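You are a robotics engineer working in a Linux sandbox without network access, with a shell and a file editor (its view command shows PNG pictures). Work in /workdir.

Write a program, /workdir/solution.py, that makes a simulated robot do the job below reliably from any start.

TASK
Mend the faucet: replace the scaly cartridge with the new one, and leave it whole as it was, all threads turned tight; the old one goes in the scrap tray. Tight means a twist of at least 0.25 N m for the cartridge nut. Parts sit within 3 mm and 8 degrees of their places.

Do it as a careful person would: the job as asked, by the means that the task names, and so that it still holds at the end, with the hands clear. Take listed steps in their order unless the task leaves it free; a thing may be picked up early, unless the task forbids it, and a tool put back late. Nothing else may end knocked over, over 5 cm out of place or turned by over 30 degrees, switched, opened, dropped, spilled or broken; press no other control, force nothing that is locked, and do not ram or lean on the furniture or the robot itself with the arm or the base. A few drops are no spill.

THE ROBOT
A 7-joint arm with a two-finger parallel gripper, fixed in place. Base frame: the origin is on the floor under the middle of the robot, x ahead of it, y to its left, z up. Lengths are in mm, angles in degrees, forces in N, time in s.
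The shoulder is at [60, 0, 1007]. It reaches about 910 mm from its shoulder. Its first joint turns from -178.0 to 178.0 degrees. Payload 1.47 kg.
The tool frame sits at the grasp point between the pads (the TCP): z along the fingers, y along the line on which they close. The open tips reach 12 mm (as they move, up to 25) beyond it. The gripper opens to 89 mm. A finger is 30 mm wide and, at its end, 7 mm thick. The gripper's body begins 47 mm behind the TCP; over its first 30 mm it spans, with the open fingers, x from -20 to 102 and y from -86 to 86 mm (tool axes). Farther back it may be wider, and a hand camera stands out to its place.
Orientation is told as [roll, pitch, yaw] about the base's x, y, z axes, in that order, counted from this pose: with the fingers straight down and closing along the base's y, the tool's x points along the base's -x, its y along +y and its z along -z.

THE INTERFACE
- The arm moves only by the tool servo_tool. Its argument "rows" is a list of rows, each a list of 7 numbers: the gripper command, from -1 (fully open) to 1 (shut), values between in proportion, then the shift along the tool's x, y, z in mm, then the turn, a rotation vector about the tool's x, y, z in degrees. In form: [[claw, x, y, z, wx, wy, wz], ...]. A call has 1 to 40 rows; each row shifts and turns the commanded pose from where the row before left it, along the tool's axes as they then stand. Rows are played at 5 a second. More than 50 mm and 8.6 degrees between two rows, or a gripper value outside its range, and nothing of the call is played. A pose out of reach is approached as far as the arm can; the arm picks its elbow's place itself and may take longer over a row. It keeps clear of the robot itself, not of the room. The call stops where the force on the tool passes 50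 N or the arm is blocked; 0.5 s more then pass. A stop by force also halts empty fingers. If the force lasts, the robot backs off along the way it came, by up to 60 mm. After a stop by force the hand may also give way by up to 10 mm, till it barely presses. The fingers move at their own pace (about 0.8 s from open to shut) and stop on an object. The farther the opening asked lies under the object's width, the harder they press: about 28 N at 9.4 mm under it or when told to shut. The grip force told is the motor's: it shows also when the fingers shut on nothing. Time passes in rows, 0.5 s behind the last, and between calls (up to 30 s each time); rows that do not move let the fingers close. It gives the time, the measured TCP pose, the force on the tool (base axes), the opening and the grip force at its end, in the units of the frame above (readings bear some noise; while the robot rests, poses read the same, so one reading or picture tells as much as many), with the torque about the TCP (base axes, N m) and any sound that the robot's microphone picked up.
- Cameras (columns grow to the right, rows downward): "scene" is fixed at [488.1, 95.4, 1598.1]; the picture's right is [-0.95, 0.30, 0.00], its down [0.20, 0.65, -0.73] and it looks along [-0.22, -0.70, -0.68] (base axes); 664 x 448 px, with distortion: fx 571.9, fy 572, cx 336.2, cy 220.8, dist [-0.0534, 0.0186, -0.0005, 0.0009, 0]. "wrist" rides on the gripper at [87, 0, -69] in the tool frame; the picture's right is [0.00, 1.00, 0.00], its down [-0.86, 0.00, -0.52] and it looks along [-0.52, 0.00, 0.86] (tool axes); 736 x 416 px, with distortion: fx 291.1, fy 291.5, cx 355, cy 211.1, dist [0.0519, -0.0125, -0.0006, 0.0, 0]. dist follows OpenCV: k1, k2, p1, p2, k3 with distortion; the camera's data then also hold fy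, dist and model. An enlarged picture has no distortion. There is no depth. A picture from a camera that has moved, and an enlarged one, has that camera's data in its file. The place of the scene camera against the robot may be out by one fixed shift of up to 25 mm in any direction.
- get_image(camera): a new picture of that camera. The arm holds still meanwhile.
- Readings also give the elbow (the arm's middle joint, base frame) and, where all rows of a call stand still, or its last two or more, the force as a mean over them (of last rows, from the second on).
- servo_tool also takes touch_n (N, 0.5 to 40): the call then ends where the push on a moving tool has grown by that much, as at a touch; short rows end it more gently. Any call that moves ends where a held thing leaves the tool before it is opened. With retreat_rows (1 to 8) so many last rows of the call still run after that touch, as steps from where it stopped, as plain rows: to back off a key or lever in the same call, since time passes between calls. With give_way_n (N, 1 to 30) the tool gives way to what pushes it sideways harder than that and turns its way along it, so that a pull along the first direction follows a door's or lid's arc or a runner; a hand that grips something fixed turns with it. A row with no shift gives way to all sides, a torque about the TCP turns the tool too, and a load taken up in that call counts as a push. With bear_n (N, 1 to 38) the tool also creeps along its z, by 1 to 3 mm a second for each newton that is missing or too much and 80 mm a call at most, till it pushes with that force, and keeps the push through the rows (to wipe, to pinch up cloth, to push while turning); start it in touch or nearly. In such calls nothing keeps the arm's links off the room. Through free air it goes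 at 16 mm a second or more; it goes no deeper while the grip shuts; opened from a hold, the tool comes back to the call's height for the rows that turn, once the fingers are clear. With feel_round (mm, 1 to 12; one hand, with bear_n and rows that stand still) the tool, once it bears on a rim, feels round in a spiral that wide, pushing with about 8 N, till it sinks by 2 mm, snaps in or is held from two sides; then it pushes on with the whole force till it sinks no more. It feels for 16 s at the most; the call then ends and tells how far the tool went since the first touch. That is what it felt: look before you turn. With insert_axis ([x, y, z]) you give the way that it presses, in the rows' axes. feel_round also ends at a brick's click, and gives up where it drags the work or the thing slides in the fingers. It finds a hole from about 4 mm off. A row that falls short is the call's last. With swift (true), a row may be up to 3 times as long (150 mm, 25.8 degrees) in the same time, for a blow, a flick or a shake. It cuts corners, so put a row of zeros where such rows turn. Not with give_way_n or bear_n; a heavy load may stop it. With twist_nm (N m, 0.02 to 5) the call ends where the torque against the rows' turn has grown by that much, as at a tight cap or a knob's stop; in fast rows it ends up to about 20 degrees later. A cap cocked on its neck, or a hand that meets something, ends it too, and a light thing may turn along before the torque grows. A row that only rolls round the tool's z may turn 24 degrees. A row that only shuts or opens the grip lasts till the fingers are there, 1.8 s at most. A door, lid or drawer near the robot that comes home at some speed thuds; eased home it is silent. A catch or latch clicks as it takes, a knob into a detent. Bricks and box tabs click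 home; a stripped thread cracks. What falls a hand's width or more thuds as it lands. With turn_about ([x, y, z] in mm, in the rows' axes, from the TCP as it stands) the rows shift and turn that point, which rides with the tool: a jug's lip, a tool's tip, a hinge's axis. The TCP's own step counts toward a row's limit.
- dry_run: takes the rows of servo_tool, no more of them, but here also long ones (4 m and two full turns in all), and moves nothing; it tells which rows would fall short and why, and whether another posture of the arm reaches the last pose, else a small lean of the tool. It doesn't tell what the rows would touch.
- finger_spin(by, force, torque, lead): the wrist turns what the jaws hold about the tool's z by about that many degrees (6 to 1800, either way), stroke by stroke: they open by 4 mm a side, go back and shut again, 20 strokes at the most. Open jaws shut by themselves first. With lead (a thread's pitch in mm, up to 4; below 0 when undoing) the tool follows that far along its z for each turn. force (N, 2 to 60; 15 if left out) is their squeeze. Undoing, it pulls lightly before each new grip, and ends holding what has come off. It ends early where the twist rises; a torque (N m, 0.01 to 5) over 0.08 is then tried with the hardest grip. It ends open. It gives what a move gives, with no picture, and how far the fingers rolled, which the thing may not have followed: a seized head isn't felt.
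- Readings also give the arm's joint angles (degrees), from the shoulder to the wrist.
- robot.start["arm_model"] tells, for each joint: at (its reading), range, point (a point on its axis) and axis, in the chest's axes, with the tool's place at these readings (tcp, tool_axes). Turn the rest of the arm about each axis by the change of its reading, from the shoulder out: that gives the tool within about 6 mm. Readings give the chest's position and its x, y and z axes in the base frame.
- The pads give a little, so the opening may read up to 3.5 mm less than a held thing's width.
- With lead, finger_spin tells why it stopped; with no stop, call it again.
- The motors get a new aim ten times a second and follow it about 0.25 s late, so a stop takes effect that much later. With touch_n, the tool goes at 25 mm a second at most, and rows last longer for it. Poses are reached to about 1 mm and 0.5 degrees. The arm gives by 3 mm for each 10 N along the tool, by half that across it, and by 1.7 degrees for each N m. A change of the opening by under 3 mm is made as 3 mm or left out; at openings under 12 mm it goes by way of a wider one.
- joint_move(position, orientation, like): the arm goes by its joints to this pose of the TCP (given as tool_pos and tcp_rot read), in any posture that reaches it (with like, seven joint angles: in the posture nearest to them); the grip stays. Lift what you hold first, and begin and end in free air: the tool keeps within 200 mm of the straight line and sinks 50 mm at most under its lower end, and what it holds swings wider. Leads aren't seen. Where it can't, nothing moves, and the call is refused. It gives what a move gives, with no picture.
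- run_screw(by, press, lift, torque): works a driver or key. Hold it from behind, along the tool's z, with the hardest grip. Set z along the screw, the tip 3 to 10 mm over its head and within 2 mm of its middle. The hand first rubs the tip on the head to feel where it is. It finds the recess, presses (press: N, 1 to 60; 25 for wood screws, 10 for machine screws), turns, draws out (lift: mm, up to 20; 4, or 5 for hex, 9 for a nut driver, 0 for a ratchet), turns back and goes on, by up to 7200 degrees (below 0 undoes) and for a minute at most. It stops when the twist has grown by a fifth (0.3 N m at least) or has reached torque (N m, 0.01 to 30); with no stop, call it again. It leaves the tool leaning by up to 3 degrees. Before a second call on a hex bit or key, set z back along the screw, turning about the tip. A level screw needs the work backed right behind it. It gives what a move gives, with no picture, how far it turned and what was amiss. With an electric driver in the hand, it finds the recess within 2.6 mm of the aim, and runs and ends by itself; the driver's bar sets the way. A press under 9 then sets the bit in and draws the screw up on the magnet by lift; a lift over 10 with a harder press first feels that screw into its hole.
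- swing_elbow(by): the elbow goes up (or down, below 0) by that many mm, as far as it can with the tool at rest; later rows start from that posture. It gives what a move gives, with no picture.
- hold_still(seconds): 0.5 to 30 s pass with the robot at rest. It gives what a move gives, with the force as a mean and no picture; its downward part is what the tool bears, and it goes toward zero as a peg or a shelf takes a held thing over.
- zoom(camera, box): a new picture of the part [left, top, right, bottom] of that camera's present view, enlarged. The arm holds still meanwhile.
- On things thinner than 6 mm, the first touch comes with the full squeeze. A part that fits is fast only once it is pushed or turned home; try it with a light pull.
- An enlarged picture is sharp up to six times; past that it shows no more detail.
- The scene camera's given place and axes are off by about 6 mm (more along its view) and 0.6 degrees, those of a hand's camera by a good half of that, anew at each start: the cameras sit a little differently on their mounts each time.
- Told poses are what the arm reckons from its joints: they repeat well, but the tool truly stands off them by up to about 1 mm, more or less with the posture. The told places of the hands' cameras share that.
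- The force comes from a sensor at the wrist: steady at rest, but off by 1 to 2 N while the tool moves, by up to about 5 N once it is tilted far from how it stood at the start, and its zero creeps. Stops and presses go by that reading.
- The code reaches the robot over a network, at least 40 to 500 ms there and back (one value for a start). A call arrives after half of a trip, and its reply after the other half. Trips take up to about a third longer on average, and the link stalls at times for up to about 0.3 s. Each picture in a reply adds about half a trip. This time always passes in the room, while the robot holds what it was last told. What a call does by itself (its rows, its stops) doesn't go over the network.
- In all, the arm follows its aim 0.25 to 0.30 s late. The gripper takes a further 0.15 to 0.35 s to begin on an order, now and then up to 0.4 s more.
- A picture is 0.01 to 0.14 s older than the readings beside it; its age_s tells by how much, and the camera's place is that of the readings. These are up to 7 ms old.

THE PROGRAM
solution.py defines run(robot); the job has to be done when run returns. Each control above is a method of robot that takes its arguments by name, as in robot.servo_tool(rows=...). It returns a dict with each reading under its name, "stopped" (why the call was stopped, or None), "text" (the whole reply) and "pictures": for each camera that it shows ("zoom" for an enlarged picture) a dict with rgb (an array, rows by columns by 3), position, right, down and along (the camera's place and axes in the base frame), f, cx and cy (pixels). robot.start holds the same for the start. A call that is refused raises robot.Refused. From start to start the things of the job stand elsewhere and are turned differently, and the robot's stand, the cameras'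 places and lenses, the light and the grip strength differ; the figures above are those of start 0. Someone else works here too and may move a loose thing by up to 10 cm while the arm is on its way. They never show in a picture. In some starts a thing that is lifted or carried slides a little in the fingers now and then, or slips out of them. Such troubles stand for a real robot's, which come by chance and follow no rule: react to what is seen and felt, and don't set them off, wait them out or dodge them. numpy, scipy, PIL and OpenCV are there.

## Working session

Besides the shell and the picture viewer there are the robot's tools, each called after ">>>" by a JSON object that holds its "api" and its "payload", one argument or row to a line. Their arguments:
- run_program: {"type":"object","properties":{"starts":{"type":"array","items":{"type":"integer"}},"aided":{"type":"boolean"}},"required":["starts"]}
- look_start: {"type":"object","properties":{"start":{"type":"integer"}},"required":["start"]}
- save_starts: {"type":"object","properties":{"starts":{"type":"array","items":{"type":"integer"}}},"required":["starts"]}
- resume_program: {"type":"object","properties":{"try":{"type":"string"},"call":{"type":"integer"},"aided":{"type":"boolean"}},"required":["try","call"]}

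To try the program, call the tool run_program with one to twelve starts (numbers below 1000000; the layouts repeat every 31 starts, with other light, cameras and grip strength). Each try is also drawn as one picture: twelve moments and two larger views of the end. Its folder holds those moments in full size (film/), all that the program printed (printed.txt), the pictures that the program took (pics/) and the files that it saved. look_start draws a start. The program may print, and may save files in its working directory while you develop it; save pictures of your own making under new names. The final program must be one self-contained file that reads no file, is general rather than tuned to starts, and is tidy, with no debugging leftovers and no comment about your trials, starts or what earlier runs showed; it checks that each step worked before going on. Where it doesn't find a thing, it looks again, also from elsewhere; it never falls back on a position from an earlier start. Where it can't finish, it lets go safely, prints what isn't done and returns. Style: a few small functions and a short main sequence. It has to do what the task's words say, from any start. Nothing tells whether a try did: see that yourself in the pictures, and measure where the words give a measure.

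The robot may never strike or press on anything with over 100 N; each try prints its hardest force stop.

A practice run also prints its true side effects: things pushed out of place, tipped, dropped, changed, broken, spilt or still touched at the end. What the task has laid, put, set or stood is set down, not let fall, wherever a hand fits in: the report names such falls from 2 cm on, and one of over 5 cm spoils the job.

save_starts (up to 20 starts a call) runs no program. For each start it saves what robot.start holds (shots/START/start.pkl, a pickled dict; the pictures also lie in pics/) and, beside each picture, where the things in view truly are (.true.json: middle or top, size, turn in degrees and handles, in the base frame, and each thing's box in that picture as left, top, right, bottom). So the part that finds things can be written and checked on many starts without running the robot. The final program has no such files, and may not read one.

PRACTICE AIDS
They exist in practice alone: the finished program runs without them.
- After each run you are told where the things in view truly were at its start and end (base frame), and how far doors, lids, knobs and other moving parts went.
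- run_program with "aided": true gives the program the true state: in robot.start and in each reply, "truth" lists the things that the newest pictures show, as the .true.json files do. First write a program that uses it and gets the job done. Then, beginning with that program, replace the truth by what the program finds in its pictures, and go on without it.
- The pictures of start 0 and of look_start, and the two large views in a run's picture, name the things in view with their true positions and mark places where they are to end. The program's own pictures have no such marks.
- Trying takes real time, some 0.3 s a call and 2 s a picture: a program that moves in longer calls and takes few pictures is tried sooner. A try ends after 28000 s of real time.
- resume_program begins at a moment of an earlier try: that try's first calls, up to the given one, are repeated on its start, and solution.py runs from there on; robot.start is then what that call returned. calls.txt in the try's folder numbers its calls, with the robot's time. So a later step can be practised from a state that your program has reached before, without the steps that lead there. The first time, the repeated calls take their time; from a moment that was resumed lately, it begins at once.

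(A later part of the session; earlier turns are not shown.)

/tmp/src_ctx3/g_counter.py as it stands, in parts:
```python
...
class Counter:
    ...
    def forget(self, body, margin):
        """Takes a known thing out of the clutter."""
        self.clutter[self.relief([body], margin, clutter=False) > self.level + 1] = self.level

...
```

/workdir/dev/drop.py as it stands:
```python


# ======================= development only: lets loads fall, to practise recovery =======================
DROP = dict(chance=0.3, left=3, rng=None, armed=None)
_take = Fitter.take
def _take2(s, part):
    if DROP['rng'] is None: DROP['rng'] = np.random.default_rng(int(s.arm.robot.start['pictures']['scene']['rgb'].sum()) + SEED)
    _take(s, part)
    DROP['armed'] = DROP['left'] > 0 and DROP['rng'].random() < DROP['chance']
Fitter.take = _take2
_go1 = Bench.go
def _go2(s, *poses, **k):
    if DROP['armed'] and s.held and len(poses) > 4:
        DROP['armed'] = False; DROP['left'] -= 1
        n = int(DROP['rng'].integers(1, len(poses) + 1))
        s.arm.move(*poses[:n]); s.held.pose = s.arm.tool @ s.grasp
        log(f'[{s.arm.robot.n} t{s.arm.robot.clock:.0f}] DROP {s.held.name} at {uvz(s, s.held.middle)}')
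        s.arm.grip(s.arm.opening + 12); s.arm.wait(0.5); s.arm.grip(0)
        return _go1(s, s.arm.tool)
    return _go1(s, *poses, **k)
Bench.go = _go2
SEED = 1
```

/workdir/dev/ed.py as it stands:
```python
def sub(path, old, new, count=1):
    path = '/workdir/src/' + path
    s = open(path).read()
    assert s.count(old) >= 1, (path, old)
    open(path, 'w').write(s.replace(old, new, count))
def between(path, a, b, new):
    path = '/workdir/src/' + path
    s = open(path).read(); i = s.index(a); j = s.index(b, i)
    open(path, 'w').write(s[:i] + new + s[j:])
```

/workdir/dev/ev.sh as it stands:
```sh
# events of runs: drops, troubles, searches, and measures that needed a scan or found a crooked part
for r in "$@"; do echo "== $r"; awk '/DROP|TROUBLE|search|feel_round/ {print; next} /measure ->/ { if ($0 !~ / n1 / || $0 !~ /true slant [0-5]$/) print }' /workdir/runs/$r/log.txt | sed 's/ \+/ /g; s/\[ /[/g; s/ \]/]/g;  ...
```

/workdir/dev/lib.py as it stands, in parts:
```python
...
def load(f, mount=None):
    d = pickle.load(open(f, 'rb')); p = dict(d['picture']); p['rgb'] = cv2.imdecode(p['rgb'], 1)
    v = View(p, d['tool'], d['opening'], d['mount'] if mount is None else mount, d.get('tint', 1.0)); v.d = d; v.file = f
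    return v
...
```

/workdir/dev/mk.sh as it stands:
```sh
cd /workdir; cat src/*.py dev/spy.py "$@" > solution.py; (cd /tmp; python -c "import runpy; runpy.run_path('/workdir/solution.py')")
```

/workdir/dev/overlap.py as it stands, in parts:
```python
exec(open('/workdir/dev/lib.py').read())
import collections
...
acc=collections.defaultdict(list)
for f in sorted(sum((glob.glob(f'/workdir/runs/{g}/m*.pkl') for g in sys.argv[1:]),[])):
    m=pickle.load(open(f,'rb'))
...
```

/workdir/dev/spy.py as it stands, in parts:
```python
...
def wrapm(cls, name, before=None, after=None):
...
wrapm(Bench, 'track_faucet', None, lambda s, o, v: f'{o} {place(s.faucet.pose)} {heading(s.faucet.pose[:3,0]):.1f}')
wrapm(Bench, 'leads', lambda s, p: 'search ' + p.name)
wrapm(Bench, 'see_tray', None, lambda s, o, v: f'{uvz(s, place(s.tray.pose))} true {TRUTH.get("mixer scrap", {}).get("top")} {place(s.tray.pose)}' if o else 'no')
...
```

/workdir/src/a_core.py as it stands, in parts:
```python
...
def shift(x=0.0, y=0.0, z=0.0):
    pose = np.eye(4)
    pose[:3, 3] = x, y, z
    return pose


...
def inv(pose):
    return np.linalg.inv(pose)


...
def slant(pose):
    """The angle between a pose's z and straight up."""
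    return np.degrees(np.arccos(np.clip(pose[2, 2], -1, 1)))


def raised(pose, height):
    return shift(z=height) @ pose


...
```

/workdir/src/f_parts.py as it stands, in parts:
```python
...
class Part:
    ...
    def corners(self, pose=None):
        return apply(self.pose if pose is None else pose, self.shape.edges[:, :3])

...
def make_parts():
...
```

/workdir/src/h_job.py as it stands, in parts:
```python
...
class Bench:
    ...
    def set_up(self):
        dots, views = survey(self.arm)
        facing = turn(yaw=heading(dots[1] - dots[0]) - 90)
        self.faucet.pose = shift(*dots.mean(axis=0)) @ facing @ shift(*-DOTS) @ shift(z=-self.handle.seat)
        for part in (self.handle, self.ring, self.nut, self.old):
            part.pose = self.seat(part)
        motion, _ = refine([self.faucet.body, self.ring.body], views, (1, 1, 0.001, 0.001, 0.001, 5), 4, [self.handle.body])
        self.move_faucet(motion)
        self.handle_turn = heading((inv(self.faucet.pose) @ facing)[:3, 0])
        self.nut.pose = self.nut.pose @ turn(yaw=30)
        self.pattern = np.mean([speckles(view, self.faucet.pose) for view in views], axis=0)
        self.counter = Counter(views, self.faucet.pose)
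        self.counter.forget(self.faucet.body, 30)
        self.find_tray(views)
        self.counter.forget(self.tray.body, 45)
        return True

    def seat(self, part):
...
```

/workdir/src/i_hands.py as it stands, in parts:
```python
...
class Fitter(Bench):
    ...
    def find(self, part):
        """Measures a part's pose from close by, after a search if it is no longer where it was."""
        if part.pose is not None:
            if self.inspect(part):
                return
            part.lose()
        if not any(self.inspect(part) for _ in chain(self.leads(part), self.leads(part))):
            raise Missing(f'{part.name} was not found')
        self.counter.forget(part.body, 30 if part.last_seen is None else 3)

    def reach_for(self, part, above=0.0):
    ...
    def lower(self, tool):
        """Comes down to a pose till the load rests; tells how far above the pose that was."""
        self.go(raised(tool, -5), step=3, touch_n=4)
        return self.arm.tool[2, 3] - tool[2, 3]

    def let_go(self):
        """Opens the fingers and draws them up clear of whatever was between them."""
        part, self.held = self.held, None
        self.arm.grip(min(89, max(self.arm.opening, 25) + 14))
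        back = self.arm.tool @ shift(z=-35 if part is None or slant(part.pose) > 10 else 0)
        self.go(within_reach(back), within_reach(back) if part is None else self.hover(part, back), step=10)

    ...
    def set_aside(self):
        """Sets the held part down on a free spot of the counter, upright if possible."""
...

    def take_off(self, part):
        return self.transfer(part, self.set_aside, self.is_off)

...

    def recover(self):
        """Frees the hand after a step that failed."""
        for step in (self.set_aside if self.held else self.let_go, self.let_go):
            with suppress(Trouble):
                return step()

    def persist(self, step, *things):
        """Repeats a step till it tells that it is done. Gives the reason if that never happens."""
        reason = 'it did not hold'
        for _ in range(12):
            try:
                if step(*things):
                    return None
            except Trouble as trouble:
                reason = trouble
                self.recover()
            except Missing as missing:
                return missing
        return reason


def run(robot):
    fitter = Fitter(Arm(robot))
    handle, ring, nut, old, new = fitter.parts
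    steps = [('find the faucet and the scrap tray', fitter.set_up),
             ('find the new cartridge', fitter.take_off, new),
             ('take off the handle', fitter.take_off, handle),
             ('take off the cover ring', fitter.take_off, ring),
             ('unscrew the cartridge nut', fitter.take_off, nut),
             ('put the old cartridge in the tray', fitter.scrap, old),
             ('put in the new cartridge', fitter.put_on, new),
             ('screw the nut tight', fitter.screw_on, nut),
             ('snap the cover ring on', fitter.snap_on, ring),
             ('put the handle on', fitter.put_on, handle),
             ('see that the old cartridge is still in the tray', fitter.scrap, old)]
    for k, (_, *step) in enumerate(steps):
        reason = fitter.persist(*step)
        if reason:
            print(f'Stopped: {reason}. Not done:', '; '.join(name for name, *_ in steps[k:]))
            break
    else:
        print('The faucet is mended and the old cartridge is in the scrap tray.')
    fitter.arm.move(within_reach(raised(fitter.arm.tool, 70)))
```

```bash
cd /workdir && python - <<'EOF'
exec(open('/workdir/dev/ed.py').read())
between('i_hands.py','    def recover(self','    def persist','''    def recover(self):
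        """Frees the hand after a step that failed. A load is set down on a free spot, or else right where it is."""
        with suppress(Trouble):
            if self.held:
                return self.set_aside()
        with suppress(Trouble):
            if self.held:
                self.lower(raised(self.arm.tool, self.counter.level - self.held.corners()[:, 2].min()))
        with suppress(Trouble):
            self.let_go()

''')
sub('i_hands.py','''        self.counter.forget(part.body, 30 if part.last_seen is None else 3)
''','')
sub('i_hands.py','''    def take_off(self''','''    def prepare(self):
        self.set_up()
        self.find(self.new)
        self.counter.forget(self.new.body, 30)
        return True

    def take_off(self''')
sub('h_job.py','''        self.counter.forget(self.tray.body, 45)
        return True
''','''        self.counter.forget(self.tray.body, 45)
''')
sub('i_hands.py','''[('find the faucet and the scrap tray', fitter.set_up),
             ('find the new cartridge', fitter.take_off, new),''','''[('find the faucet, the scrap tray and the new cartridge', fitter.prepare),''')
EOF
sh dev/mk.sh dev/drop.py
```

```text
(no output)
```

>>> {"api": "run_program", "payload": {
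  "starts": [8,13,21,22,23,26,27,28],
  "aided": true
}}

```text
start 8: the program ran to its end; ended at 664 s after 294 calls; force stops 0; side effects: bench lipstick tipped; bench lipstick was pushed out of place; picture: runs/026_start8/film.png
truly, at the start (base frame, mm): new cartridge middle [260.0, -438.0, 860.0], turned -160.0 degrees; faucet handle middle [458.0, -440.0, 983.0], turned -135.0 degrees; cover ring middle [435.0, -463.0, 960.0], turned -135.0 degrees; mixer scrap top [243.0, -606.0, 824.0], turned 137.0 degrees
truly, at the end (base frame, mm): new cartridge middle [435.0, -463.0, 950.0], turned -145.0 degrees; faucet handle middle [630.0, -502.0, 837.0], turned -117.0 degrees; cartridge nut middle [427.0, -688.0, 838.0], turned -171.0 degrees; cover ring middle [581.0, -387.0, 828.0], turned -116.0 degrees; scaly cartridge middle [244.0, -603.0, 864.0], turned -147.0 degrees; mixer scrap top [243.0, -606.0, 824.0], turned 137.0 degrees; sprung arm of the tongs middle [484.0, -651.0, 828.0], turned to 12.0 degrees (shut 0.0, open 12.0); towel tongs middle [477.0, -621.0, 828.0], turned -138.0 degrees; hair dryer middle [550.0, -791.0, 853.0], turned -135.0 degrees; hair dryer switch middle [518.0, -832.0, 872.0], slid to 0.0 (shut 0.0, open 18.0); scrap tray middle [243.0, -606.0, 831.0], turned 137.0 degrees; spare faucet body middle [455.0, -443.0, 886.0], turned -135.0 degrees; straightener arm middle [688.0, -681.0, 872.0], turned to -9.0 degrees (shut -9.0, open 0.0); lipstick middle [661.0, -523.0, 830.0], turned -137.0 degrees; hair straightener middle [702.0, -695.0, 837.0], turned -135.0 degrees; lipstick cap middle [674.0, -536.0, 830.0], turned -137.0 degrees
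truly, parts that move: sprung arm of the tongs turns from 0 (shut) to 12 (open) degrees: 12 at the start, 12 to 12 on the way, 12 at the end; straightener arm turns from -9 (shut) to 0 (open) degrees: -9 at the start, -9 to -9 on the way, -9 at the end; hair dryer switch slides from 0 (shut) to 18 (open) mm: 0 at the start, 0 to 0 on the way, 0 at the end
Stopped: there is no room to grip the cartridge nut. Not done: screw the nut tight; snap the cover ring on; put the handle on; see that the old cartridge is still in the tray
15 troubles

start 13: the program ran to its end; ended at 806 s after 335 calls; force stops 0; side effects: none; picture: runs/026_start13/film.png
truly, at the start (base frame, mm): new cartridge middle [238.0, -427.0, 860.0], turned 94.0 degrees; faucet handle middle [387.0, -440.0, 983.0], turned -135.0 degrees; cover ring middle [364.0, -463.0, 960.0], turned -135.0 degrees; mixer scrap top [175.0, -551.0, 824.0], turned -110.0 degrees
truly, at the end (base frame, mm): faucet handle middle [387.0, -440.0, 983.0], turned -135.0 degrees; cover ring middle [364.0, -463.0, 960.0], turned -132.0 degrees; scaly cartridge middle [176.0, -550.0, 864.0], turned -153.0 degrees; mixer scrap top [175.0, -551.0, 824.0], turned -110.0 degrees; scrap tray middle [175.0, -551.0, 831.0], turned -110.0 degrees; spare faucet body middle [384.0, -443.0, 886.0], turned -135.0 degrees; towel tongs middle [401.0, -620.0, 828.0], turned -135.0 degrees; sprung arm of the tongs middle [410.0, -649.0, 828.0], turned to 12.0 degrees (shut 0.0, open 12.0); hair dryer middle [479.0, -791.0, 853.0], turned -135.0 degrees; lipstick cap middle [545.0, -502.0, 871.0], turned -135.0 degrees; lipstick middle [545.0, -502.0, 853.0], turned -135.0 degrees; right bench drawer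 middle [398.0, -536.0, 669.0], slid to 0.0 (shut 0.0, open 400.0); hair dryer switch middle [447.0, -832.0, 872.0], slid to 0.0 (shut 0.0, open 18.0)
truly, parts that move: sprung arm of the tongs turns from 0 (shut) to 12 (open) degrees: 12 at the start, 12 to 12 on the way, 12 at the end; straightener arm turns from -9 (shut) to 0 (open) degrees: -9 at the start, -9 to -9 on the way, -9 at the end; right bench drawer slides from 0 (shut) to 400 (open) mm: 0 at the start, 0 to 0 on the way, 0 at the end; hair dryer switch slides from 0 (shut) to 18 (open) mm: 0 at the start, 0 to 0 on the way, 0 at the end
The faucet is mended and the old cartridge is in the scrap tray.
4 troubles

start 21: the program ran to its end; ended at 922 s after 430 calls; force stops 0; side effects: none; picture: runs/026_start21/film.png
truly, at the start (base frame, mm): new cartridge middle [267.0, -380.0, 860.0], turned -111.0 degrees; faucet handle middle [423.0, -405.0, 983.0], turned -135.0 degrees; cover ring middle [400.0, -428.0, 960.0], turned -135.0 degrees; mixer scrap top [257.0, -543.0, 824.0], turned -140.0 degrees
truly, at the end (base frame, mm): new cartridge middle [399.0, -427.0, 950.0], turned -95.0 degrees; faucet handle middle [515.0, -442.0, 837.0], turned -144.0 degrees; cartridge nut middle [399.0, -428.0, 953.0], turned -151.0 degrees; cover ring middle [399.0, -427.0, 961.0], turned -129.0 degrees; scaly cartridge middle [256.0, -541.0, 864.0], turned -169.0 degrees; mixer scrap top [257.0, -543.0, 824.0], turned -140.0 degrees; spare faucet body middle [420.0, -407.0, 886.0], turned -135.0 degrees; scrap tray middle [257.0, -543.0, 831.0], turned -140.0 degrees
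truly, parts that move: sprung arm of the tongs turns from 0 (shut) to 12 (open) degrees: 12 at the start, 12 to 12 on the way, 12 at the end; straightener arm turns from -9 (shut) to 0 (open) degrees: -9 at the start, -9 to -9 on the way, -9 at the end; makeup mirror head turns from 0 (shut) to 35 (open) degrees: -0 at the start, -0 to -0 on the way, -0 at the end; hair dryer switch slides from 0 (shut) to 18 (open) mm: 0 at the start, 0 to 0 on the way, 0 at the end; wax warmer dial turns from 0 (shut) to 180 (open) degrees: 0 at the start, 0 to 0 on the way, 0 at the end
Stopped: it did not hold. Not done: snap the cover ring on; put the handle on; see that the old cartridge is still in the tray
3 troubles

start 22: the program ran to its end; ended at 464 s after 212 calls; force stops 0; side effects: none; picture: runs/026_start22/film.png
truly, at the start (base frame, mm): new cartridge middle [471.0, -520.0, 860.0], turned -22.0 degrees; faucet handle middle [599.0, -369.0, 983.0], turned -135.0 degrees; cover ring middle [576.0, -392.0, 960.0], turned -135.0 degrees; mixer scrap top [402.0, -433.0, 824.0], turned -95.0 degrees; scrap tray middle [402.0, -433.0, 831.0], turned -95.0 degrees
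truly, at the end (base frame, mm): new cartridge middle [463.0, -409.0, 843.0], turned -118.0 degrees; faucet handle middle [706.0, -206.0, 834.0], turned -140.0 degrees; cartridge nut middle [501.0, -467.0, 830.0], turned 133.0 degrees; cover ring middle [366.0, -543.0, 828.0], turned -162.0 degrees; scaly cartridge middle [399.0, -432.0, 864.0], turned -140.0 degrees; mixer scrap top [397.0, -432.0, 824.0], turned -92.0 degrees; scrap tray middle [397.0, -432.0, 831.0], turned -92.0 degrees; spare faucet body middle [597.0, -372.0, 886.0], turned -135.0 degrees; towel tongs middle [613.0, -549.0, 828.0], turned -135.0 degrees; sprung arm of the tongs middle [622.0, -578.0, 828.0], turned to 12.0 degrees (shut 0.0, open 12.0); lipstick cap middle [757.0, -431.0, 871.0], turned -135.0 degrees; lipstick middle [757.0, -431.0, 853.0], turned -135.0 degrees; hair dryer middle [691.0, -721.0, 853.0], turned -135.0 degrees; right bench drawer middle [610.0, -465.0, 669.0], slid to 0.0 (shut 0.0, open 400.0); makeup sponge middle [817.0, -392.0, 834.0]; hair dryer switch middle [659.0, -761.0, 872.0], slid to 0.0 (shut 0.0, open 18.0)
truly, parts that move: sprung arm of the tongs turns from 0 (shut) to 12 (open) degrees: 12 at the start, 12 to 12 on the way, 12 at the end; straightener arm turns from -9 (shut) to 0 (open) degrees: -9 at the start, -9 to -9 on the way, -9 at the end; makeup mirror head turns from 0 (shut) to 35 (open) degrees: -0 at the start, -0 to -0 on the way, -0 at the end; right bench drawer slides from 0 (shut) to 400 (open) mm: 0 at the start, 0 to 0 on the way, 0 at the end; hair dryer switch slides from 0 (shut) to 18 (open) mm: 0 at the start, 0 to 0 on the way, 0 at the end
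Stopped: there is no room to grip the new cartridge. Not done: put in the new cartridge; screw the nut tight; snap the cover ring on; put the handle on; see that the old cartridge is still in the tray
13 troubles

start 23: the program ran to its end; ended at 601 s after 258 calls; force stops 0; side effects: none; picture: runs/026_start23/film.png
truly, at the start (base frame, mm): new cartridge middle [456.0, -490.0, 860.0], turned 3.0 degrees; faucet handle middle [564.0, -405.0, 983.0], turned -135.0 degrees; cover ring middle [541.0, -428.0, 960.0], turned -135.0 degrees; mixer scrap top [337.0, -555.0, 824.0], turned 9.0 degrees
truly, at the end (base frame, mm): faucet handle middle [564.0, -405.0, 983.0], turned -135.0 degrees; cover ring middle [541.0, -428.0, 960.0], turned 152.0 degrees; scaly cartridge middle [338.0, -557.0, 864.0], turned -170.0 degrees; mixer scrap top [337.0, -555.0, 824.0], turned 9.0 degrees; scrap tray middle [337.0, -555.0, 831.0], turned 9.0 degrees; towel tongs middle [578.0, -585.0, 828.0], turned -135.0 degrees; spare faucet body middle [561.0, -407.0, 886.0], turned -135.0 degrees
truly, parts that move: sprung arm of the tongs turns from 0 (shut) to 12 (open) degrees: 12 at the start, 12 to 12 on the way, 12 at the end; straightener arm turns from -9 (shut) to 0 (open) degrees: -9 at the start, -9 to -9 on the way, -9 at the end; makeup mirror head turns from 0 (shut) to 35 (open) degrees: -0 at the start, -0 to -0 on the way, -0 at the end; hair dryer switch slides from 0 (shut) to 18 (open) mm: 0 at the start, 0 to 0 on the way, 0 at the end
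The faucet is mended and the old cartridge is in the scrap tray.
3 troubles

start 26: the program ran to its end; ended at 718 s after 307 calls; force stops 0; side effects: bench lipstick tipped; bench lipstick was pushed out of place; picture: runs/026_start26/film.png
truly, at the start (base frame, mm): new cartridge middle [344.0, -320.0, 860.0], turned 141.0 degrees; faucet handle middle [458.0, -369.0, 983.0], turned -135.0 degrees; cover ring middle [435.0, -392.0, 960.0], turned -135.0 degrees; mixer scrap top [336.0, -534.0, 824.0], turned -60.0 degrees; spare faucet body middle [455.0, -372.0, 886.0], turned -135.0 degrees
truly, at the end (base frame, mm): new cartridge middle [435.0, -393.0, 950.0], turned 141.0 degrees; faucet handle middle [631.0, -244.0, 834.0], turned -115.0 degrees; cartridge nut middle [492.0, -621.0, 830.0], turned 33.0 degrees; cover ring middle [540.0, -227.0, 828.0], turned -114.0 degrees; scaly cartridge middle [314.0, -527.0, 845.0], turned 144.0 degrees; mixer scrap top [336.0, -534.0, 824.0], turned -60.0 degrees; scrap tray middle [336.0, -534.0, 831.0], turned -60.0 degrees
truly, parts that move: sprung arm of the tongs turns from 0 (shut) to 12 (open) degrees: 12 at the start, 12 to 12 on the way, 12 at the end; straightener arm turns from -9 (shut) to 0 (open) degrees: -9 at the start, -9 to -9 on the way, -9 at the end; right bench drawer slides from 0 (shut) to 400 (open) mm: 0 at the start, 0 to 0 on the way, 0 at the end; mirror light key slides from 0 (shut) to 3 (open) mm: -0 at the start, -0 to -0 on the way, -0 at the end; hair dryer switch slides from 0 (shut) to 18 (open) mm: 0 at the start, 0 to 0 on the way, 0 at the end; wax warmer dial turns from 0 (shut) to 180 (open) degrees: 0 at the start, 0 to 0 on the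 way, 0 at the end; makeup mirror head turns from 0 (shut) to 35 (open) degrees: -0 at the start, -0 to -0 on the way, -0 at the end
Stopped: the cartridge nut was not found. Not done: screw the nut tight; snap the cover ring on; put the handle on; see that the old cartridge is still in the tray
4 troubles

start 27: the program ran to its end; ended at 865 s after 429 calls; force stops 0; side effects: none; picture: runs/026_start27/film.png
truly, at the start (base frame, mm): new cartridge middle [395.0, -284.0, 860.0], turned -54.0 degrees; faucet handle middle [458.0, -369.0, 983.0], turned -135.0 degrees; cover ring middle [435.0, -392.0, 960.0], turned -135.0 degrees; mixer scrap top [307.0, -493.0, 824.0], turned -106.0 degrees
truly, at the end (base frame, mm): new cartridge middle [434.0, -392.0, 950.0], turned -53.0 degrees; faucet handle middle [628.0, -244.0, 834.0], turned -116.0 degrees; cartridge nut middle [435.0, -392.0, 953.0], turned -175.0 degrees; cover ring middle [435.0, -392.0, 961.0], turned -120.0 degrees; scaly cartridge middle [301.0, -490.0, 864.0], turned -154.0 degrees; mixer scrap top [303.0, -492.0, 824.0], turned -105.0 degrees; spare faucet body middle [455.0, -371.0, 886.0], turned -134.0 degrees; lipstick cap middle [615.0, -431.0, 871.0], turned -135.0 degrees; towel tongs middle [472.0, -549.0, 828.0], turned -135.0 degrees; lipstick middle [615.0, -431.0, 853.0], turned -135.0 degrees; scrap tray middle [303.0, -492.0, 831.0], turned -105.0 degrees; sprung arm of the tongs middle [480.0, -579.0, 828.0], turned to 12.0 degrees (shut 0.0, open 12.0); makeup sponge middle [675.0, -392.0, 834.0]; hair dryer middle [550.0, -721.0, 853.0], turned -135.0 degrees; face cream lid middle [750.0, -495.0, 866.0], turned -135.0 degrees; straightener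 arm middle [688.0, -610.0, 872.0], turned to -9.0 degrees (shut -9.0, open 0.0)
truly, parts that move: sprung arm of the tongs turns from 0 (shut) to 12 (open) degrees: 12 at the start, 12 to 12 on the way, 12 at the end; straightener arm turns from -9 (shut) to 0 (open) degrees: -9 at the start, -9 to -9 on the way, -9 at the end; makeup mirror head turns from 0 (shut) to 35 (open) degrees: -0 at the start, -0 to -0 on the way, -0 at the end; right bench drawer slides from 0 (shut) to 400 (open) mm: 0 at the start, 0 to 0 on the way, 0 at the end; mirror light key slides from 0 (shut) to 3 (open) mm: -0 at the start, -0 to -0 on the way, -0 at the end; hair dryer switch slides from 0 (shut) to 18 (open) mm: 0 at the start, 0 to 0 on the way, 0 at the end
Stopped: it did not hold. Not done: snap the cover ring on; put the handle on; see that the old cartridge is still in the tray
2 troubles

start 28: the program ran to its end; ended at 708 s after 278 calls; force stops 0; side effects: none; picture: runs/026_start28/film.png
truly, at the start (base frame, mm): new cartridge middle [351.0, -497.0, 860.0], turned 3.0 degrees; faucet handle middle [529.0, -440.0, 983.0], turned -135.0 degrees; cover ring middle [506.0, -463.0, 960.0], turned -135.0 degrees; mixer scrap top [412.0, -597.0, 824.0], turned -105.0 degrees
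truly, at the end (base frame, mm): faucet handle middle [529.0, -440.0, 983.0], turned -135.0 degrees; cover ring middle [506.0, -463.0, 960.0], turned -162.0 degrees; scaly cartridge middle [411.0, -599.0, 864.0], turned 125.0 degrees; mixer scrap top [411.0, -600.0, 824.0], turned -105.0 degrees; scrap tray middle [411.0, -600.0, 831.0], turned -105.0 degrees; towel tongs middle [542.0, -620.0, 828.0], turned -135.0 degrees; sprung arm of the tongs middle [551.0, -649.0, 828.0], turned to 12.0 degrees (shut 0.0, open 12.0); spare faucet body middle [526.0, -443.0, 886.0], turned -135.0 degrees; hair dryer middle [621.0, -791.0, 853.0], turned -135.0 degrees; lipstick cap middle [686.0, -502.0, 871.0], turned -135.0 degrees; hair dryer switch middle [588.0, -832.0, 872.0], slid to 0.0 (shut 0.0, open 18.0); lipstick middle [686.0, -502.0, 853.0], turned -135.0 degrees; right bench drawer middle [539.0, -536.0, 669.0], slid to 0.0 (shut 0.0, open 400.0); straightener arm middle [759.0, -681.0, 872.0], turned to -9.0 degrees (shut -9.0, open 0.0); makeup sponge middle [746.0, -463.0, 834.0]; hair straightener middle [773.0, -695.0, 837.0], turned -135.0 degrees
truly, parts that move: sprung arm of the tongs turns from 0 (shut) to 12 (open) degrees: 12 at the start, 12 to 12 on the way, 12 at the end; straightener arm turns from -9 (shut) to 0 (open) degrees: -9 at the start, -9 to -9 on the way, -9 at the end; makeup mirror head turns from 0 (shut) to 35 (open) degrees: -0 at the start, -0 to -0 on the way, -0 at the end; right bench drawer slides from 0 (shut) to 400 (open) mm: 0 at the start, 0 to 0 on the way, 0 at the end; hair dryer switch slides from 0 (shut) to 18 (open) mm: 0 at the start, 0 to 0 on the way, 0 at the end; wax warmer dial turns from 0 (shut) to 180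 (open) degrees: 0 at the start, 0 to 0 on the way, 0 at the end
The faucet is mended and the old cartridge is in the scrap tray.
3 troubles
```

```bash
cd /workdir; for r in 026_start21 026_start27; do awk '/snap_on/{f=1} f' runs/$r/log.txt | sed 's/ \+/ /g; s/\[ /[/g; s/ \]/]/g' | grep -v "track_faucet\|measure_faucet" | head -42 | cut -c1-160; echo; done
```

```text
[222 t586] persist =========== snap_on the cover ring
[222 t586] find the cover ring
[223 t593] go -> 13 [160.3 -43.1 55.2] sw 79 err [0.3 -0.5 -0.1 0.1 -0.2 0.2] F [0.1, 0.3, 0.2] w 64.6 
[225 t594] measure -> the cover ring v225 True first 0.90 best 0.90 n1 [159.9 -43.7 9.4] slant 0.3 yaw 2 | err [-0.2 1.4 0.3] true slant 0
[225 t594] take the cover ring
[225 t594] reach_for the cover ring
[227 t598] go -> 2 [160. -43.2 54.] sw 82 err [0.2 -0.5 0.7 -0.1 0.3 -0.1] F [-0.1, 0.2, 0.3] w 64.6 
[228 t600] go -> 1 [160. -43.9 26.7] sw 82 err [0.2 0.2 -0.4 -0.1 0.3 -0.1] F [0.1, 0.2, 0.2] w 64.6 
[230 t603] go -> 1 [159.5 -43.4 36.7] sw 82 err [0.1 -0.4 -0.1 -0. 0. 0.] F [0.0, 0.2, -0.1] w 48.6 
[230 t603] mount 
[231 t603] measure -> the cover ring v231 True first 0.90 best 0.90 n1 HELD lean 0.3 [160. -42.7 19.2] slant 0.1 yaw 1 | err [0.1 1.2 0.1] true slant 0
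[232 t608] go -> 13 [-0.8 -1.4 205.5] sw 83 err [0. 0.9 -0.7 0.1 -0.1 0.1] F [-0.1, 0.3, 0.0] w 48.6 
[234 t608] measure -> the cover ring v234 True first 0.88 best 0.88 n1 HELD lean 0.2 [-0.2 -1.8 187.9] slant 0.2 yaw -15 | err [0.2 0.6 -0.2] true slant 0
[235 t610] go -> 1 [-0.3 -0.5 201.5] sw 83 err [0.4 -0.2 0.4 0.2 -0. 0.] F [0.0, 0.1, 0.2] w 48.6 
[236 t614] go -> 1 [-0.5 -0.8 160.1] sw 83 err [0.3 0.2 -7.7 -0.2 0.1 0.] F [0.0, 0.2, 0.9] w 48.6 TOUCH 
[236 t614] let_go 
[238 t618] go -> 2 [-0.3 -0.5 188.2] sw 83 err [0.1 -0.4 -0.2 -0. 0. 0.] F [0.0, 0.3, 0.1] w 62.1 
[238 t618] find the cover ring
[239 t620] go -> 6 [0.4 -0.8 184.7] sw 52 err [0.8 0.3 0.2 0.2 0.1 -0.2] F [0.0, 0.2, 0.1] w 62.1 
[242 t621] measure -> the cover ring v242 True first 0.87 best 0.87 n1 [0.1 -1. 143.2] slant 0.5 yaw -12 | err [0.9 0.3 0.9] true slant 0
[242 t621] take the cover ring
[242 t621] reach_for the cover ring
[244 t625] go -> 2 [-0.7 -0.8 188.4] sw 55 err [-0.6 0.3 0.3 -0.1 -0.3 0.3] F [0.2, 0.3, 0.3] w 65.3 
[245 t627] go -> 1 [-0.3 -1.3 159.9] sw 55 err [-0.1 0.4 0.2 -0. 0.4 -0.2] F [-0.2, 0.2, 0.3] w 65.3 
[247 t631] go -> 1 [0.3 -0.9 206.4] sw 55 err [0.7 -0.7 -0.1 -0. 0. 0.1] F [0.1, 0.3, 0.0] w 48.6 
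[247 t631] mount 
[248 t631] measure -> the cover ring v248 True first 0.89 best 0.89 n1 HELD lean 0.9 [0.3 -0.4 188.6] slant 0.3 yaw -12 | err [0.6 0.9 0.3] true slant 0
[249 t633] go -> 3 [-0.8 -0.9 204.8] sw 55 err [-0.3 0.9 0.3 0.3 -0.1 -0.1] F [-0.1, 0.2, 0.2] w 48.6 
[251 t633] measure -> the cover ring v251 True first 0.89 best 0.89 n1 HELD lean 0.9 [0.2 0.1 186.8] slant 0.3 yaw -11 | err [0.4 0.4 -0.4] true slant 0
[252 t636] go -> 1 [0.8 -0.4 202.3] sw 55 err [0.3 -0.9 -0.2 -0.4 -0.2 0.] F [0.2, 0.3, -0.1] w 48.6 
[253 t640] go -> 1 [-0. -0.8 160.] sw 55 err [0. -0. -7.4 0. 0.1 0.] F [0.6, -0.2, 1.3] w 48.6 TOUCH 
[253 t640] let_go 
[255 t643] go -> 2 [0.4 -0. 187.9] sw 55 err [0.2 -0.3 -0.2 -0. -0. 0.] F [0.3, 0.4, 0.1] w 62.1 
[255 t643] find the cover ring
[256 t647] go -> 14 [-0.1 -0.2 184.] sw -35 err [0.2 -0. 0.8 -0.1 0.1 0.2] F [0.2, 0.3, 0.3] w 62.1 
[259 t648] measure -> the cover ring v259 True first 0.90 best 0.90 n1 [-0.2 -0.7 142.6] slant 0.4 yaw -8 | err [-0.7 -0.6 0.5] true slant 0
[259 t648] take the cover ring
[259 t648] reach_for the cover ring
[261 t653] go -> 7 [0.3 -0.9 188.3] sw -2 err [0.2 -0.7 -0.1 -0. -0.3 -0.2] F [-0.2, 0.2, 0.1] w 65.3 
[262 t654] go -> 2 [-0.9 -0.8 188.1] sw -2 err [0.3 0.5 0.1 0. 0.2 0.3] F [0.1, 0.2, 0.2] w 64.6 
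[263 t656] go -> 1 [0.5 -0.1 159.7] sw -2 err [-0.6 -0.7 -0.1 0.1 0.1 -0.2] F [0.1, 0.3, 0.2] w 64.6 
[265 t661] go -> 1 [-0.3 0.5 206.6] sw -1 err [-0.3 0.7 -0.1 -0.1 -0.1 0.] F [0.1, 0.3, 0.0] w 48.3 

[224 t543] persist =========== snap_on the cover ring
[224 t543] find the cover ring
[225 t550] go -> 13 [200.8 50.3 54.1] sw 14 err [0.3 0.7 0.4 -0.1 -0.2 0.2] F [0.8, -0.6, -0.1] w 64.8 
[227 t551] measure -> the cover ring v227 True first 0.89 best 0.89 n1 [201.4 50.7 9.4] slant 0.2 yaw 85 | err [2.1 -0.8 0.6] true slant 0
[227 t551] take the cover ring
[227 t551] reach_for the cover ring
[229 t554] go -> 2 [201.7 50.8 54.9] sw 4 err [0.1 -0.4 -0.3 -0.2 0.1 -0.] F [1.0, -0.4, -0.3] w 64.8 
[230 t556] go -> 1 [201. 50.7 26.] sw 4 err [-0.1 0.3 0.3 0.3 -0.1 -0.] F [0.7, -0.3, -0.1] w 64.8 
[232 t560] go -> 1 [201.5 50.8 36.4] sw 4 err [0.2 -0.4 -0.5 -0. 0. -0.] F [0.9, -0.4, -0.2] w 48.8 
[232 t560] mount 
[233 t560] measure -> the cover ring v233 True first 0.86 best 0.86 n1 HELD lean 0.1 [202.1 50.7 19.6] slant 0.1 yaw 85 | err [1.6 -0.4 0.9] true slant 0
[234 t566] go -> 23 [-1.5 0.3 203.8] sw 12 err [-0.2 0.9 0.1 -0.2 0.1 0.2] F [0.6, -0.6, -0.1] w 48.8 
[236 t566] measure -> the cover ring v236 True first 0.89 best 0.89 n1 HELD lean 0.2 [-1. -0.8 187.3] slant 0.0 yaw 70 | err [1.6 -0.6 0.5] true slant 0
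[237 t569] go -> 1 [-0.6 -0.6 200.7] sw 12 err [0.7 0.3 0. -0. -0. -0.1] F [1.0, -0.6, -0.1] w 48.8 
[238 t573] go -> 1 [-0.2 -0.3 160.7] sw 12 err [0.5 -0.2 -9.4 -0. 0.2 -0.1] F [4.3, -3.4, -0.9] w 48.8 TOUCH 
[239 t590] feel_round -> tool_pos: [435.7, -393.6, 977.9] | the tool went since the first touch: [0.3, -1.0, -0.4]
[239 t590] let_go 
[241 t594] go -> 2 [-1.4 -0.8 184.2] sw 11 err [-0.4 0.6 5.7 0.1 -0.6 0.5] F [0.8, -0.4, 0.0] w 62.8 
[241 t594] find the cover ring
[242 t597] go -> 10 [-0.2 -0.2 185.2] sw -48 err [0.4 -0. -0.3 0.1 0.1 -0.2] F [0.9, -0.4, 0.0] w 62.8 
[245 t598] measure -> the cover ring v245 True first 0.90 best 0.90 n1 [-0.4 -1.1 142.9] slant 0.3 yaw 74 | err [1.2 -1.5 1.1] true slant 0
[245 t598] take the cover ring
[245 t598] reach_for the cover ring
[247 t602] go -> 2 [0.1 -0.5 188.5] sw -44 err [-0.7 0. -0.2 -0. -0.1 -0.1] F [0.8, -0.3, -0.2] w 64.8 
[248 t604] go -> 1 [-0.9 -1.1 159.3] sw -45 err [0.5 0.3 0.6 -0. 0.3 0.4] F [0.7, -0.4, 0.0] w 64.8 
[250 t608] go -> 1 [-0.5 -1.5 206.] sw -45 err [0.1 -0.7 -0.3 -0. 0.1 -0.] F [0.7, -0.4, -0.5] w 48.8 
[250 t608] mount 
[251 t608] measure -> the cover ring v251 True first 0.87 best 0.87 n1 HELD lean 0.8 [0.9 -1.5 188.9] slant 0.2 yaw 75 | err [0.5 -0.9 1.] true slant 0
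[252 t610] go -> 3 [-1.6 0.4 204.3] sw -45 err [-0. 0.4 0. 0.2 -0.2 0.] F [1.0, -0.3, -0.3] w 48.8 
[254 t610] measure -> the cover ring v254 True first 0.87 best 0.87 n1 HELD lean 0.8 [-1.4 0.2 186.9] slant 0.3 yaw 75 | err [0.4 -0.6 0.2] true slant 0
[255 t612] go -> 1 [-1.3 -0.3 201.] sw -45 err [0.4 -0.2 0.5 0.2 -0.2 0.] F [0.7, -0.5, -0.4] w 48.8 
[256 t616] go -> 1 [-1.2 -0.1 159.6] sw -45 err [0.4 -0.2 -7.5 0.3 0.5 0.1] F [0.9, -1.2, 0.6] w 48.8 TOUCH 
[256 t616] let_go 
[258 t620] go -> 2 [-0.6 0.9 188.4] sw -45 err [-0.2 0.5 -0.3 -0. 0. -0.] F [0.6, -0.5, -0.4] w 62.8 
[258 t620] find the cover ring
[259 t621] go -> 3 [0. -0.2 184.8] sw -44 err [0.1 -0.2 0.1 0.2 0.3 -0.2] F [0.8, -0.3, -0.1] w 62.8 
[262 t622] measure -> the cover ring v262 True first 0.90 best 0.90 n1 [0.1 -0.8 142.8] slant 0.1 yaw 74 | err [0.4 -0.9 0.9] true slant 0
[262 t622] take the cover ring
[262 t622] reach_for the cover ring
[264 t626] go -> 2 [0.1 -0.8 187.6] sw -44 err [0. 0. 0.4 0.1 -0.1 -0.2] F [0.8, 0.0, -0.2] w 64.8 
[265 t629] go -> 1 [-0.2 -0.8 159.6] sw -45 err [0.2 0.2 0.1 -0.5 -0.1 0.3] F [0.9, -0.2, 0.0] w 64.8 
[267 t632] go -> 1 [-0.1 -0.3 206.1] sw -45 err [-0.4 0.1 -0.1 -0. -0. 0.1] F [1.0, -0.4, -0.5] w 48.8 
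```

```bash
cd /workdir && cat > dev/seatstat.py <<'EOF'
exec(open('/workdir/dev/lib.py').read())
import collections
NAMES = {'the handle': 'faucet handle', 'the cover ring': 'cover ring', 'the cartridge nut': 'cartridge nut', 'the old cartridge': 'scaly cartridge', 'the new cartridge': 'new cartridge'}
P={p.name:p for p in make_parts()}
acc=collections.defaultdict(list)
for f in sorted(sum((glob.glob(f'/workdir/runs/{g}/m*.pkl') for g in sys.argv[1:]),[])):
    m=pickle.load(open(f,'rb'))
    if not m['out'] or m['held']: continue
    d=pickle.load(open(f.replace('/m','/v'),'rb')); t=d['truth'].get(NAMES[m['part']])
    p=P[m['part']]; off=inv(m['parts']['the faucet']@shift(z=p.seat))@m['pose']
    if not t or np.hypot(*off[:2,3])>15 or np.linalg.norm(d['tool'][:3,3]-m['pose'][:3,3])>100: continue
    acc[(p.name,round(t['centre'][2]))].append([np.hypot(*off[:2,3]),off[2,3],slant(off),m['parts']['the faucet'][2,3]-820])
for k in sorted(acc):
    a=np.array(acc[k]); print(k,len(a),'xy max %.1f'%a[:,0].max(),'z',np.percentile(a[:,1],[0,50,100]),'slant max %.1f'%a[:,2].max(),'fz',np.percentile(a[:,3],[0,50,100]))
EOF
python dev/seatstat.py '025_*' '026_*'; sh dev/ev.sh 026_start8 026_start22 026_start26 | head -70
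```

```text
('the cartridge nut', 928) 2 xy max 9.9 z [-5.01 -4.07 -3.13] slant max 40.9 fz [-0.16 -0.15 -0.15]
('the cartridge nut', 953) 33 xy max 0.7 z [-0.57  0.6   1.81] slant max 1.0 fz [-1.5  -0.66  0.73]
('the cartridge nut', 957) 12 xy max 0.7 z [3.99 5.27 6.1 ] slant max 0.8 fz [-1.44 -0.64  0.31]
('the cartridge nut', 969) 2 xy max 1.6 z [17.67 17.81 17.95] slant max 21.3 fz [0.46 0.57 0.69]
('the cover ring', 960) 16 xy max 1.0 z [-0.06  0.84  1.7 ] slant max 0.7 fz [-1.37 -0.52  0.75]
('the cover ring', 961) 32 xy max 1.3 z [0.92 2.92 3.37] slant max 1.7 fz [-1.35 -0.93  0.27]
('the handle', 983) 25 xy max 1.7 z [-0.01  1.3   2.5 ] slant max 3.8 fz [-1.32 -0.53  0.89]
== 026_start8
[31] leads search the new cartridge
[31] leads search the new cartridge
[36] new cartridge v36 False first 0.02 best 0.25 n29 [-0. 0. 140.3] slant 0.0 yaw 45 | err [174.6 -24. 99.8] true slant 0
[50] DROP the handle at [49.8 -29.4 197.9]
[54] !! go: the handle slipped out of the fingers
[56] leads search the handle
[56] leads search the handle
[60] handle v60 False first 0.48 best 0.48 n29 [105.3 11. 48.3] slant 87.0 yaw -135 | err [-151.4 99.3 29.7] true slant 90
[61] handle v61 False first 0.17 best 0.39 n29 [-0. 0. 174.1] slant 0.0 yaw 45 | err [-172.3 63.1 156.5] true slant 90
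[62] handle v62 False first 0.27 best 0.44 n29 [-86.5 -139.3 22.7] slant 89.4 yaw -135 | err [-181.4 -142.7 6.] true slant 90
[63] handle v63 False first 0.20 best 0.29 n29 [19.6 -65.4 22.9] slant 90.2 yaw 50 | err [-114.5 32.5 8.] true slant 90
[66] handle v66 False first 0.37 best 0.44 n29 [93. -6.6 115.4] slant 94.2 yaw -135 | err [-148.8 77.8 97.3] true slant 90
[67] handle v67 False first 0.15 best 0.38 n29 [-0. 0. 174.1] slant 0.0 yaw 45 | err [-173.1 62.5 156.5] true slant 90
[68] handle v68 False first 0.31 best 0.34 n29 [114.3 -261.8 17.] slant 178.5 yaw 131 | err [48.6 -40. -0.6] true slant 90
[69] handle v69 False first 0.20 best 0.41 n29 [138.8 156.1 22.1] slant 88.3 yaw 131 | err [-230.1 272.2 2.8] true slant 90
[72] handle v72 False first 0.25 best 0.30 n29 [1.3 -242.5 22.3] slant 88.7 yaw -48 | err [-2.6 -155.9 2.6] true slant 90
[73] handle v73 False first 0.34 best 0.44 n29 [-0. 0. 174.1] slant 0.0 yaw 45 | err [-172.2 63. 156.5] true slant 90
[74] handle v74 True first 0.39 best 0.58 n29 [132.7 10.9 12.5] slant 88.4 yaw -134 | err [-127.6 121. 11.9] true slant 90
[75] handle v75 False first 0.18 best 0.41 n29 [95.8 -8.5 119.] slant 90.2 yaw -137 | err [-144.8 79.2 103.1] true slant 90
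[78] handle v78 False first 0.09 best 0.44 n29 [132.7 10.9 12.5] slant 88.4 yaw -134 | err [-127.6 121. 11.9] true slant 90
[81] handle v81 True first 0.53 best 0.63 n29 [82. -175.7 20.4] slant 89.4 yaw 62 | err [-0.6 0.4 -0.6] true slant 90
[82] handle v82 False first 0.08 best 0.45 n29 [-0. 0. 174.1] slant 0.0 yaw 45 | err [-174.3 62.3 156.5] true slant 90
[83] handle v83 False first 0.20 best 0.29 n29 [-37.9 23.6 47.7] slant 92.7 yaw -148 | err [-268.3 12.5 26.2] true slant 90
[84] handle v84 False first 0.23 best 0.37 n29 [-118.6 44.4 21.3] slant 85.6 yaw -151 | err [-341.4 -28. 5.4] true slant 90
[87] handle v87 True first 0.76 best 0.76 n1 [83.2 -176.1 22.1] slant 90.1 yaw 62 | err [0.3 0.4 -2.6] true slant 90
[98] DROP the cover ring at [156.8 -49.8 50.8]
[102] !! go: the cover ring slipped out of the fingers
[104] leads search the cover ring
[104] leads search the cover ring
[109] cover ring v109 False first 0.22 best 0.33 n29 [122.4 -193.4 24.8] slant 95.4 yaw 131 | err [75.6 -126.4 16.2] true slant 0
[110] cover ring v110 False first 0.30 best 0.36 n29 [60.7 -73. 23.4] slant 93.8 yaw 51 | err [-53. -84.4 14.9] true slant 0
[127] DROP the cartridge nut at [-38. -12.7 194.9]
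[131] !! go: the cartridge nut slipped out of the fingers
[133] leads search the cartridge nut
[133] leads search the cartridge nut
[137] cartridge nut v137 False first 0.44 best 0.44 n29 [-104.9 140.9 8.8] slant 25.1 yaw 43 | err [-157.9 259.9 -13.7] true slant 129
[138] cartridge nut v138 False first 0.37 best 0.43 n29 [-0. 0. 142.5] slant 0.0 yaw 45 | err [15.8 233.9 120.] true slant 129
[139] cartridge nut v139 True first 0.16 best 0.52 n29 [-187.3 -149.9 19.9] slant 86.4 yaw 73 | err [-11.5 -4.4 -2.6] true slant 129
[140] cartridge nut v140 False first 0.23 best 0.32 n29 [-116.6 152.8 18.6] slant 95.7 yaw 157 | err [-174.7 260.2 -4.] true slant 129
[143] cartridge nut v143 False first 0.16 best 0.34 n29 [-187.3 -149.9 19.9] slant 86.4 yaw 73 | err [-11.5 -4.4 -2.6] true slant 129
[146] cartridge nut v146 False first 0.25 best 0.44 n29 [32.5 -227.1 19.] slant 95.1 yaw -45
[147] cartridge nut v147 False first 0.43 best 0.57 n29 [-0. 0. 142.5] slant 0.0 yaw 45
[148] cartridge nut v148 False first 0.18 best 0.44 n29 [17.9 -228.8 20.1] slant 92.0 yaw 135
[149] cartridge nut v149 False first 0.28 best 0.39 n29 [25.4 -226.9 5.9] slant 2.7 yaw 16
[152] cartridge nut v152 True first 0.40 best 0.66 n29 [-174.5 -150.9 27.2] slant 128.6 yaw 149 | err [-1.7 3.9 4.7] true slant 129
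[153] cartridge nut v153 False first 0.26 best 0.38 n29 [-0. 0. 142.5] slant 0.0 yaw 45 | err [15.8 233.9 120.] true slant 129
[157] cartridge nut v157 True first 0.89 best 0.89 n1 [-175.3 -154. 22.8] slant 128.5 yaw 149 | err [-0. 1.2 0.3] true slant 129
[199] cartridge nut v199 True first 0.90 best 0.90 n1 [-175.5 -154.5 22.3] slant 128.4 yaw 149 | err [0.1 0.9 0.] true slant 129
[202] !! reach_for: the fingers did not get hold of the cartridge nut
[207] cartridge nut v207 True first 0.89 best 0.89 n1 [-175.4 -154.5 22.2] slant 128.1 yaw 149 | err [0.2 0.9 -0.1] true slant 128
[210] !! reach_for: the fingers did not get hold of the cartridge nut
[215] cartridge nut v215 True first 0.88 best 0.88 n1 [-175. -154.4 22.4] slant 127.9 yaw 150 | err [0.4 1.3 0.1] true slant 128
[224] cartridge nut v224 True first 0.81 best 0.81 n1 [-174.9 -154.7 22.6] slant 128.2 yaw 150 | err [-0.3 1.1 0.3] true slant 128
[233] cartridge nut v233 True first 0.89 best 0.89 n1 [-174.5 -154.6 22.2] slant 128.2 yaw 151 | err [-0.1 1.5 -0.1] true slant 128
[242] cartridge nut v242 True first 0.80 best 0.80 n1 [-174.3 -154.8 22.6] slant 128.1 yaw 151 | err [-0.8 1.4 0.3] true slant 128
[251] cartridge nut v251 True first 0.90 best 0.90 n1 [-173.6 -154.9 22.1] slant 127.9 yaw 152 | err [-0.3 0.9 -0.2] true slant 128
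[260] cartridge nut v260 True first 0.79 best 0.79 n1 [-173.4 -155. 22.8] slant 128.2 yaw 153 | err [0. 1. 0.5] true slant 128
[269] cartridge nut v269 True first 0.90 best 0.90 n1 [-172. -155.4 22.3] slant 129.0 yaw 154 | err [0.2 1.7 -0.1] true slant 129
[278] cartridge nut v278 True first 0.82 best 0.82 n1 [-170.6 -155.7 22.1] slant 132.2 yaw 156 | err [-0.5 0.5 -0.2] true slant 132
[286] cartridge nut v286 True first 0.26 best 0.79 n29 [-164.4 -154.8 18.5] slant 149.6 yaw 159 | err [0.3 0.4 0.2] true slant 150
[286] !! reach_for: there is no room to grip the cartridge nut
[291] cartridge nut v291 True first 0.71 best 0.71 n1 [-164.2 -154.6 17.7] slant 150.3 yaw 158 | err [0.2 0.7 -0.7] true slant 150
[291] !! reach_for: there is no room to grip the cartridge nut
== 026_start22
[31] leads search the new cartridge
[31] leads search the new cartridge
[36] new cartridge v36 False first 0.02 best 0.29 n29 [-0. -0. 140.3] slant 0.0 yaw 45 | err [104.7 127.7 101.2] true slant 0
[37] new cartridge v37 True first 0.18 best 0.84 n29 [-164. -16.5 40.2] slant 0.2 yaw 0 | err [0.6 -0. 1.] true slant 0
[38] new cartridge v38 True first 0.10 best 0.83 n29 [-163.8 -16.4 40.4] slant 0.2 yaw 1 | err [0.7 0.1 1.2] true slant 0
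```

```bash
cd /workdir && python - <<'EOF'
s=open('dev/ev.sh').read()
s=s.replace('''/DROP|TROUBLE|search|feel_round/ {print; next}''','''/leads/ {next} /DROP|TROUBLE|feel_round/ {print; next} /False first/ {f++; next}''').replace('''if ($0 !~ / n1 / || $0 !~ /true slant [0-5]$/) print }''','''if ($0 !~ / n1 / || $0 !~ /true slant [0-5]$/) {print (f ? "(" f " misses) " : "") $0; f=0} }''')
open('dev/ev.sh','w').write(s)
s=open('dev/spy.py').read()
s=s.replace("wrapm(Bench, 'leads', lambda s, p: 'search ' + p.name)","wrapm(Bench, 'leads', lambda s, p: p.name)")
open('dev/spy.py','w').write(s)
EOF
sh dev/ev.sh 026_start22 | head -14; sh dev/ev.sh 026_start26 | head -40
```

```text
== 026_start22
(1 misses) [37] new cartridge v37 True first 0.18 best 0.84 n29 [-164. -16.5 40.2] slant 0.2 yaw 0 | err [0.6 -0. 1.] true slant 0
[38] new cartridge v38 True first 0.10 best 0.83 n29 [-163.8 -16.4 40.4] slant 0.2 yaw 1 | err [0.7 0.1 1.2] true slant 0
[106] old cartridge v106 True first 0.59 best 0.60 n29 [0.6 0.7 128.6] slant 0.5 yaw 44 | err [-0.4 0.8 -0.6] true slant 0
[114] DROP the old cartridge at [-152.5 94.9 83.]
[118] !! go: the old cartridge slipped out of the fingers
[144] DROP the new cartridge at [-54.9 -5.3 184.5]
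[148] !! go: the new cartridge slipped out of the fingers
(5 misses) [154] new cartridge v154 True first 0.76 best 0.76 n1 [-93.7 68. 22.5] slant 81.1 yaw -131 | err [-1. -0.3 0.4] true slant 81
(2 misses) [159] new cartridge v159 True first 0.78 best 0.78 n1 [-93.5 66.3 24.2] slant 82.5 yaw -130 | err [0.3 -1.4 2.] true slant 81
[159] !! reach_for: there is no room to grip the new cartridge
[164] new cartridge v164 True first 0.78 best 0.78 n1 [-93.6 66.1 24.2] slant 82.6 yaw -129 | err [0.4 -1.5 2.] true slant 81
[164] !! reach_for: there is no room to grip the new cartridge
[169] new cartridge v169 True first 0.78 best 0.78 n1 [-93.5 66.1 24.3] slant 82.6 yaw -130 | err [0.4 -1.5 2.1] true slant 81
== 026_start26
(1 misses) [40] new cartridge v40 True first 0.13 best 0.83 n29 [-14.8 113.8 40.2] slant 0.3 yaw 0 | err [1.6 0.4 0.4] true slant 0
[115] DROP the old cartridge at [-130.6 -24.9 74.7]
[119] !! go: the old cartridge slipped out of the fingers
[125] old cartridge v125 True first 0.68 best 0.68 n1 [-181.5 -9.8 22.5] slant 84.6 yaw -60 | err [0.9 1.2 -2.3] true slant 85
(2 misses) [130] old cartridge v130 True first 0.77 best 0.77 n1 [-181.1 -10. 24.5] slant 84.9 yaw -60 | err [1.3 1.3 -0.3] true slant 85
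[160] DROP the cartridge nut at [156.8 -45.1 116.3]
[164] !! go: the cartridge nut slipped out of the fingers
[181] DROP the cartridge nut at [18.2 -6.9 193.3]
[185] !! go: the cartridge nut slipped out of the fingers
(1 misses) [191] cartridge nut v191 True first 0.27 best 0.55 n29 [127.9 5.1 11.4] slant 83.8 yaw -127 | err [30.8 323.6 1.6] true slant 0
(34 misses) [250] cartridge nut v250 True first 0.20 best 0.68 n29 [127. 19. 14.3] slant 103.0 yaw 49 | err [20.7 332.4 4.5] true slant 0
[306] !! find: the cartridge nut was not found
```

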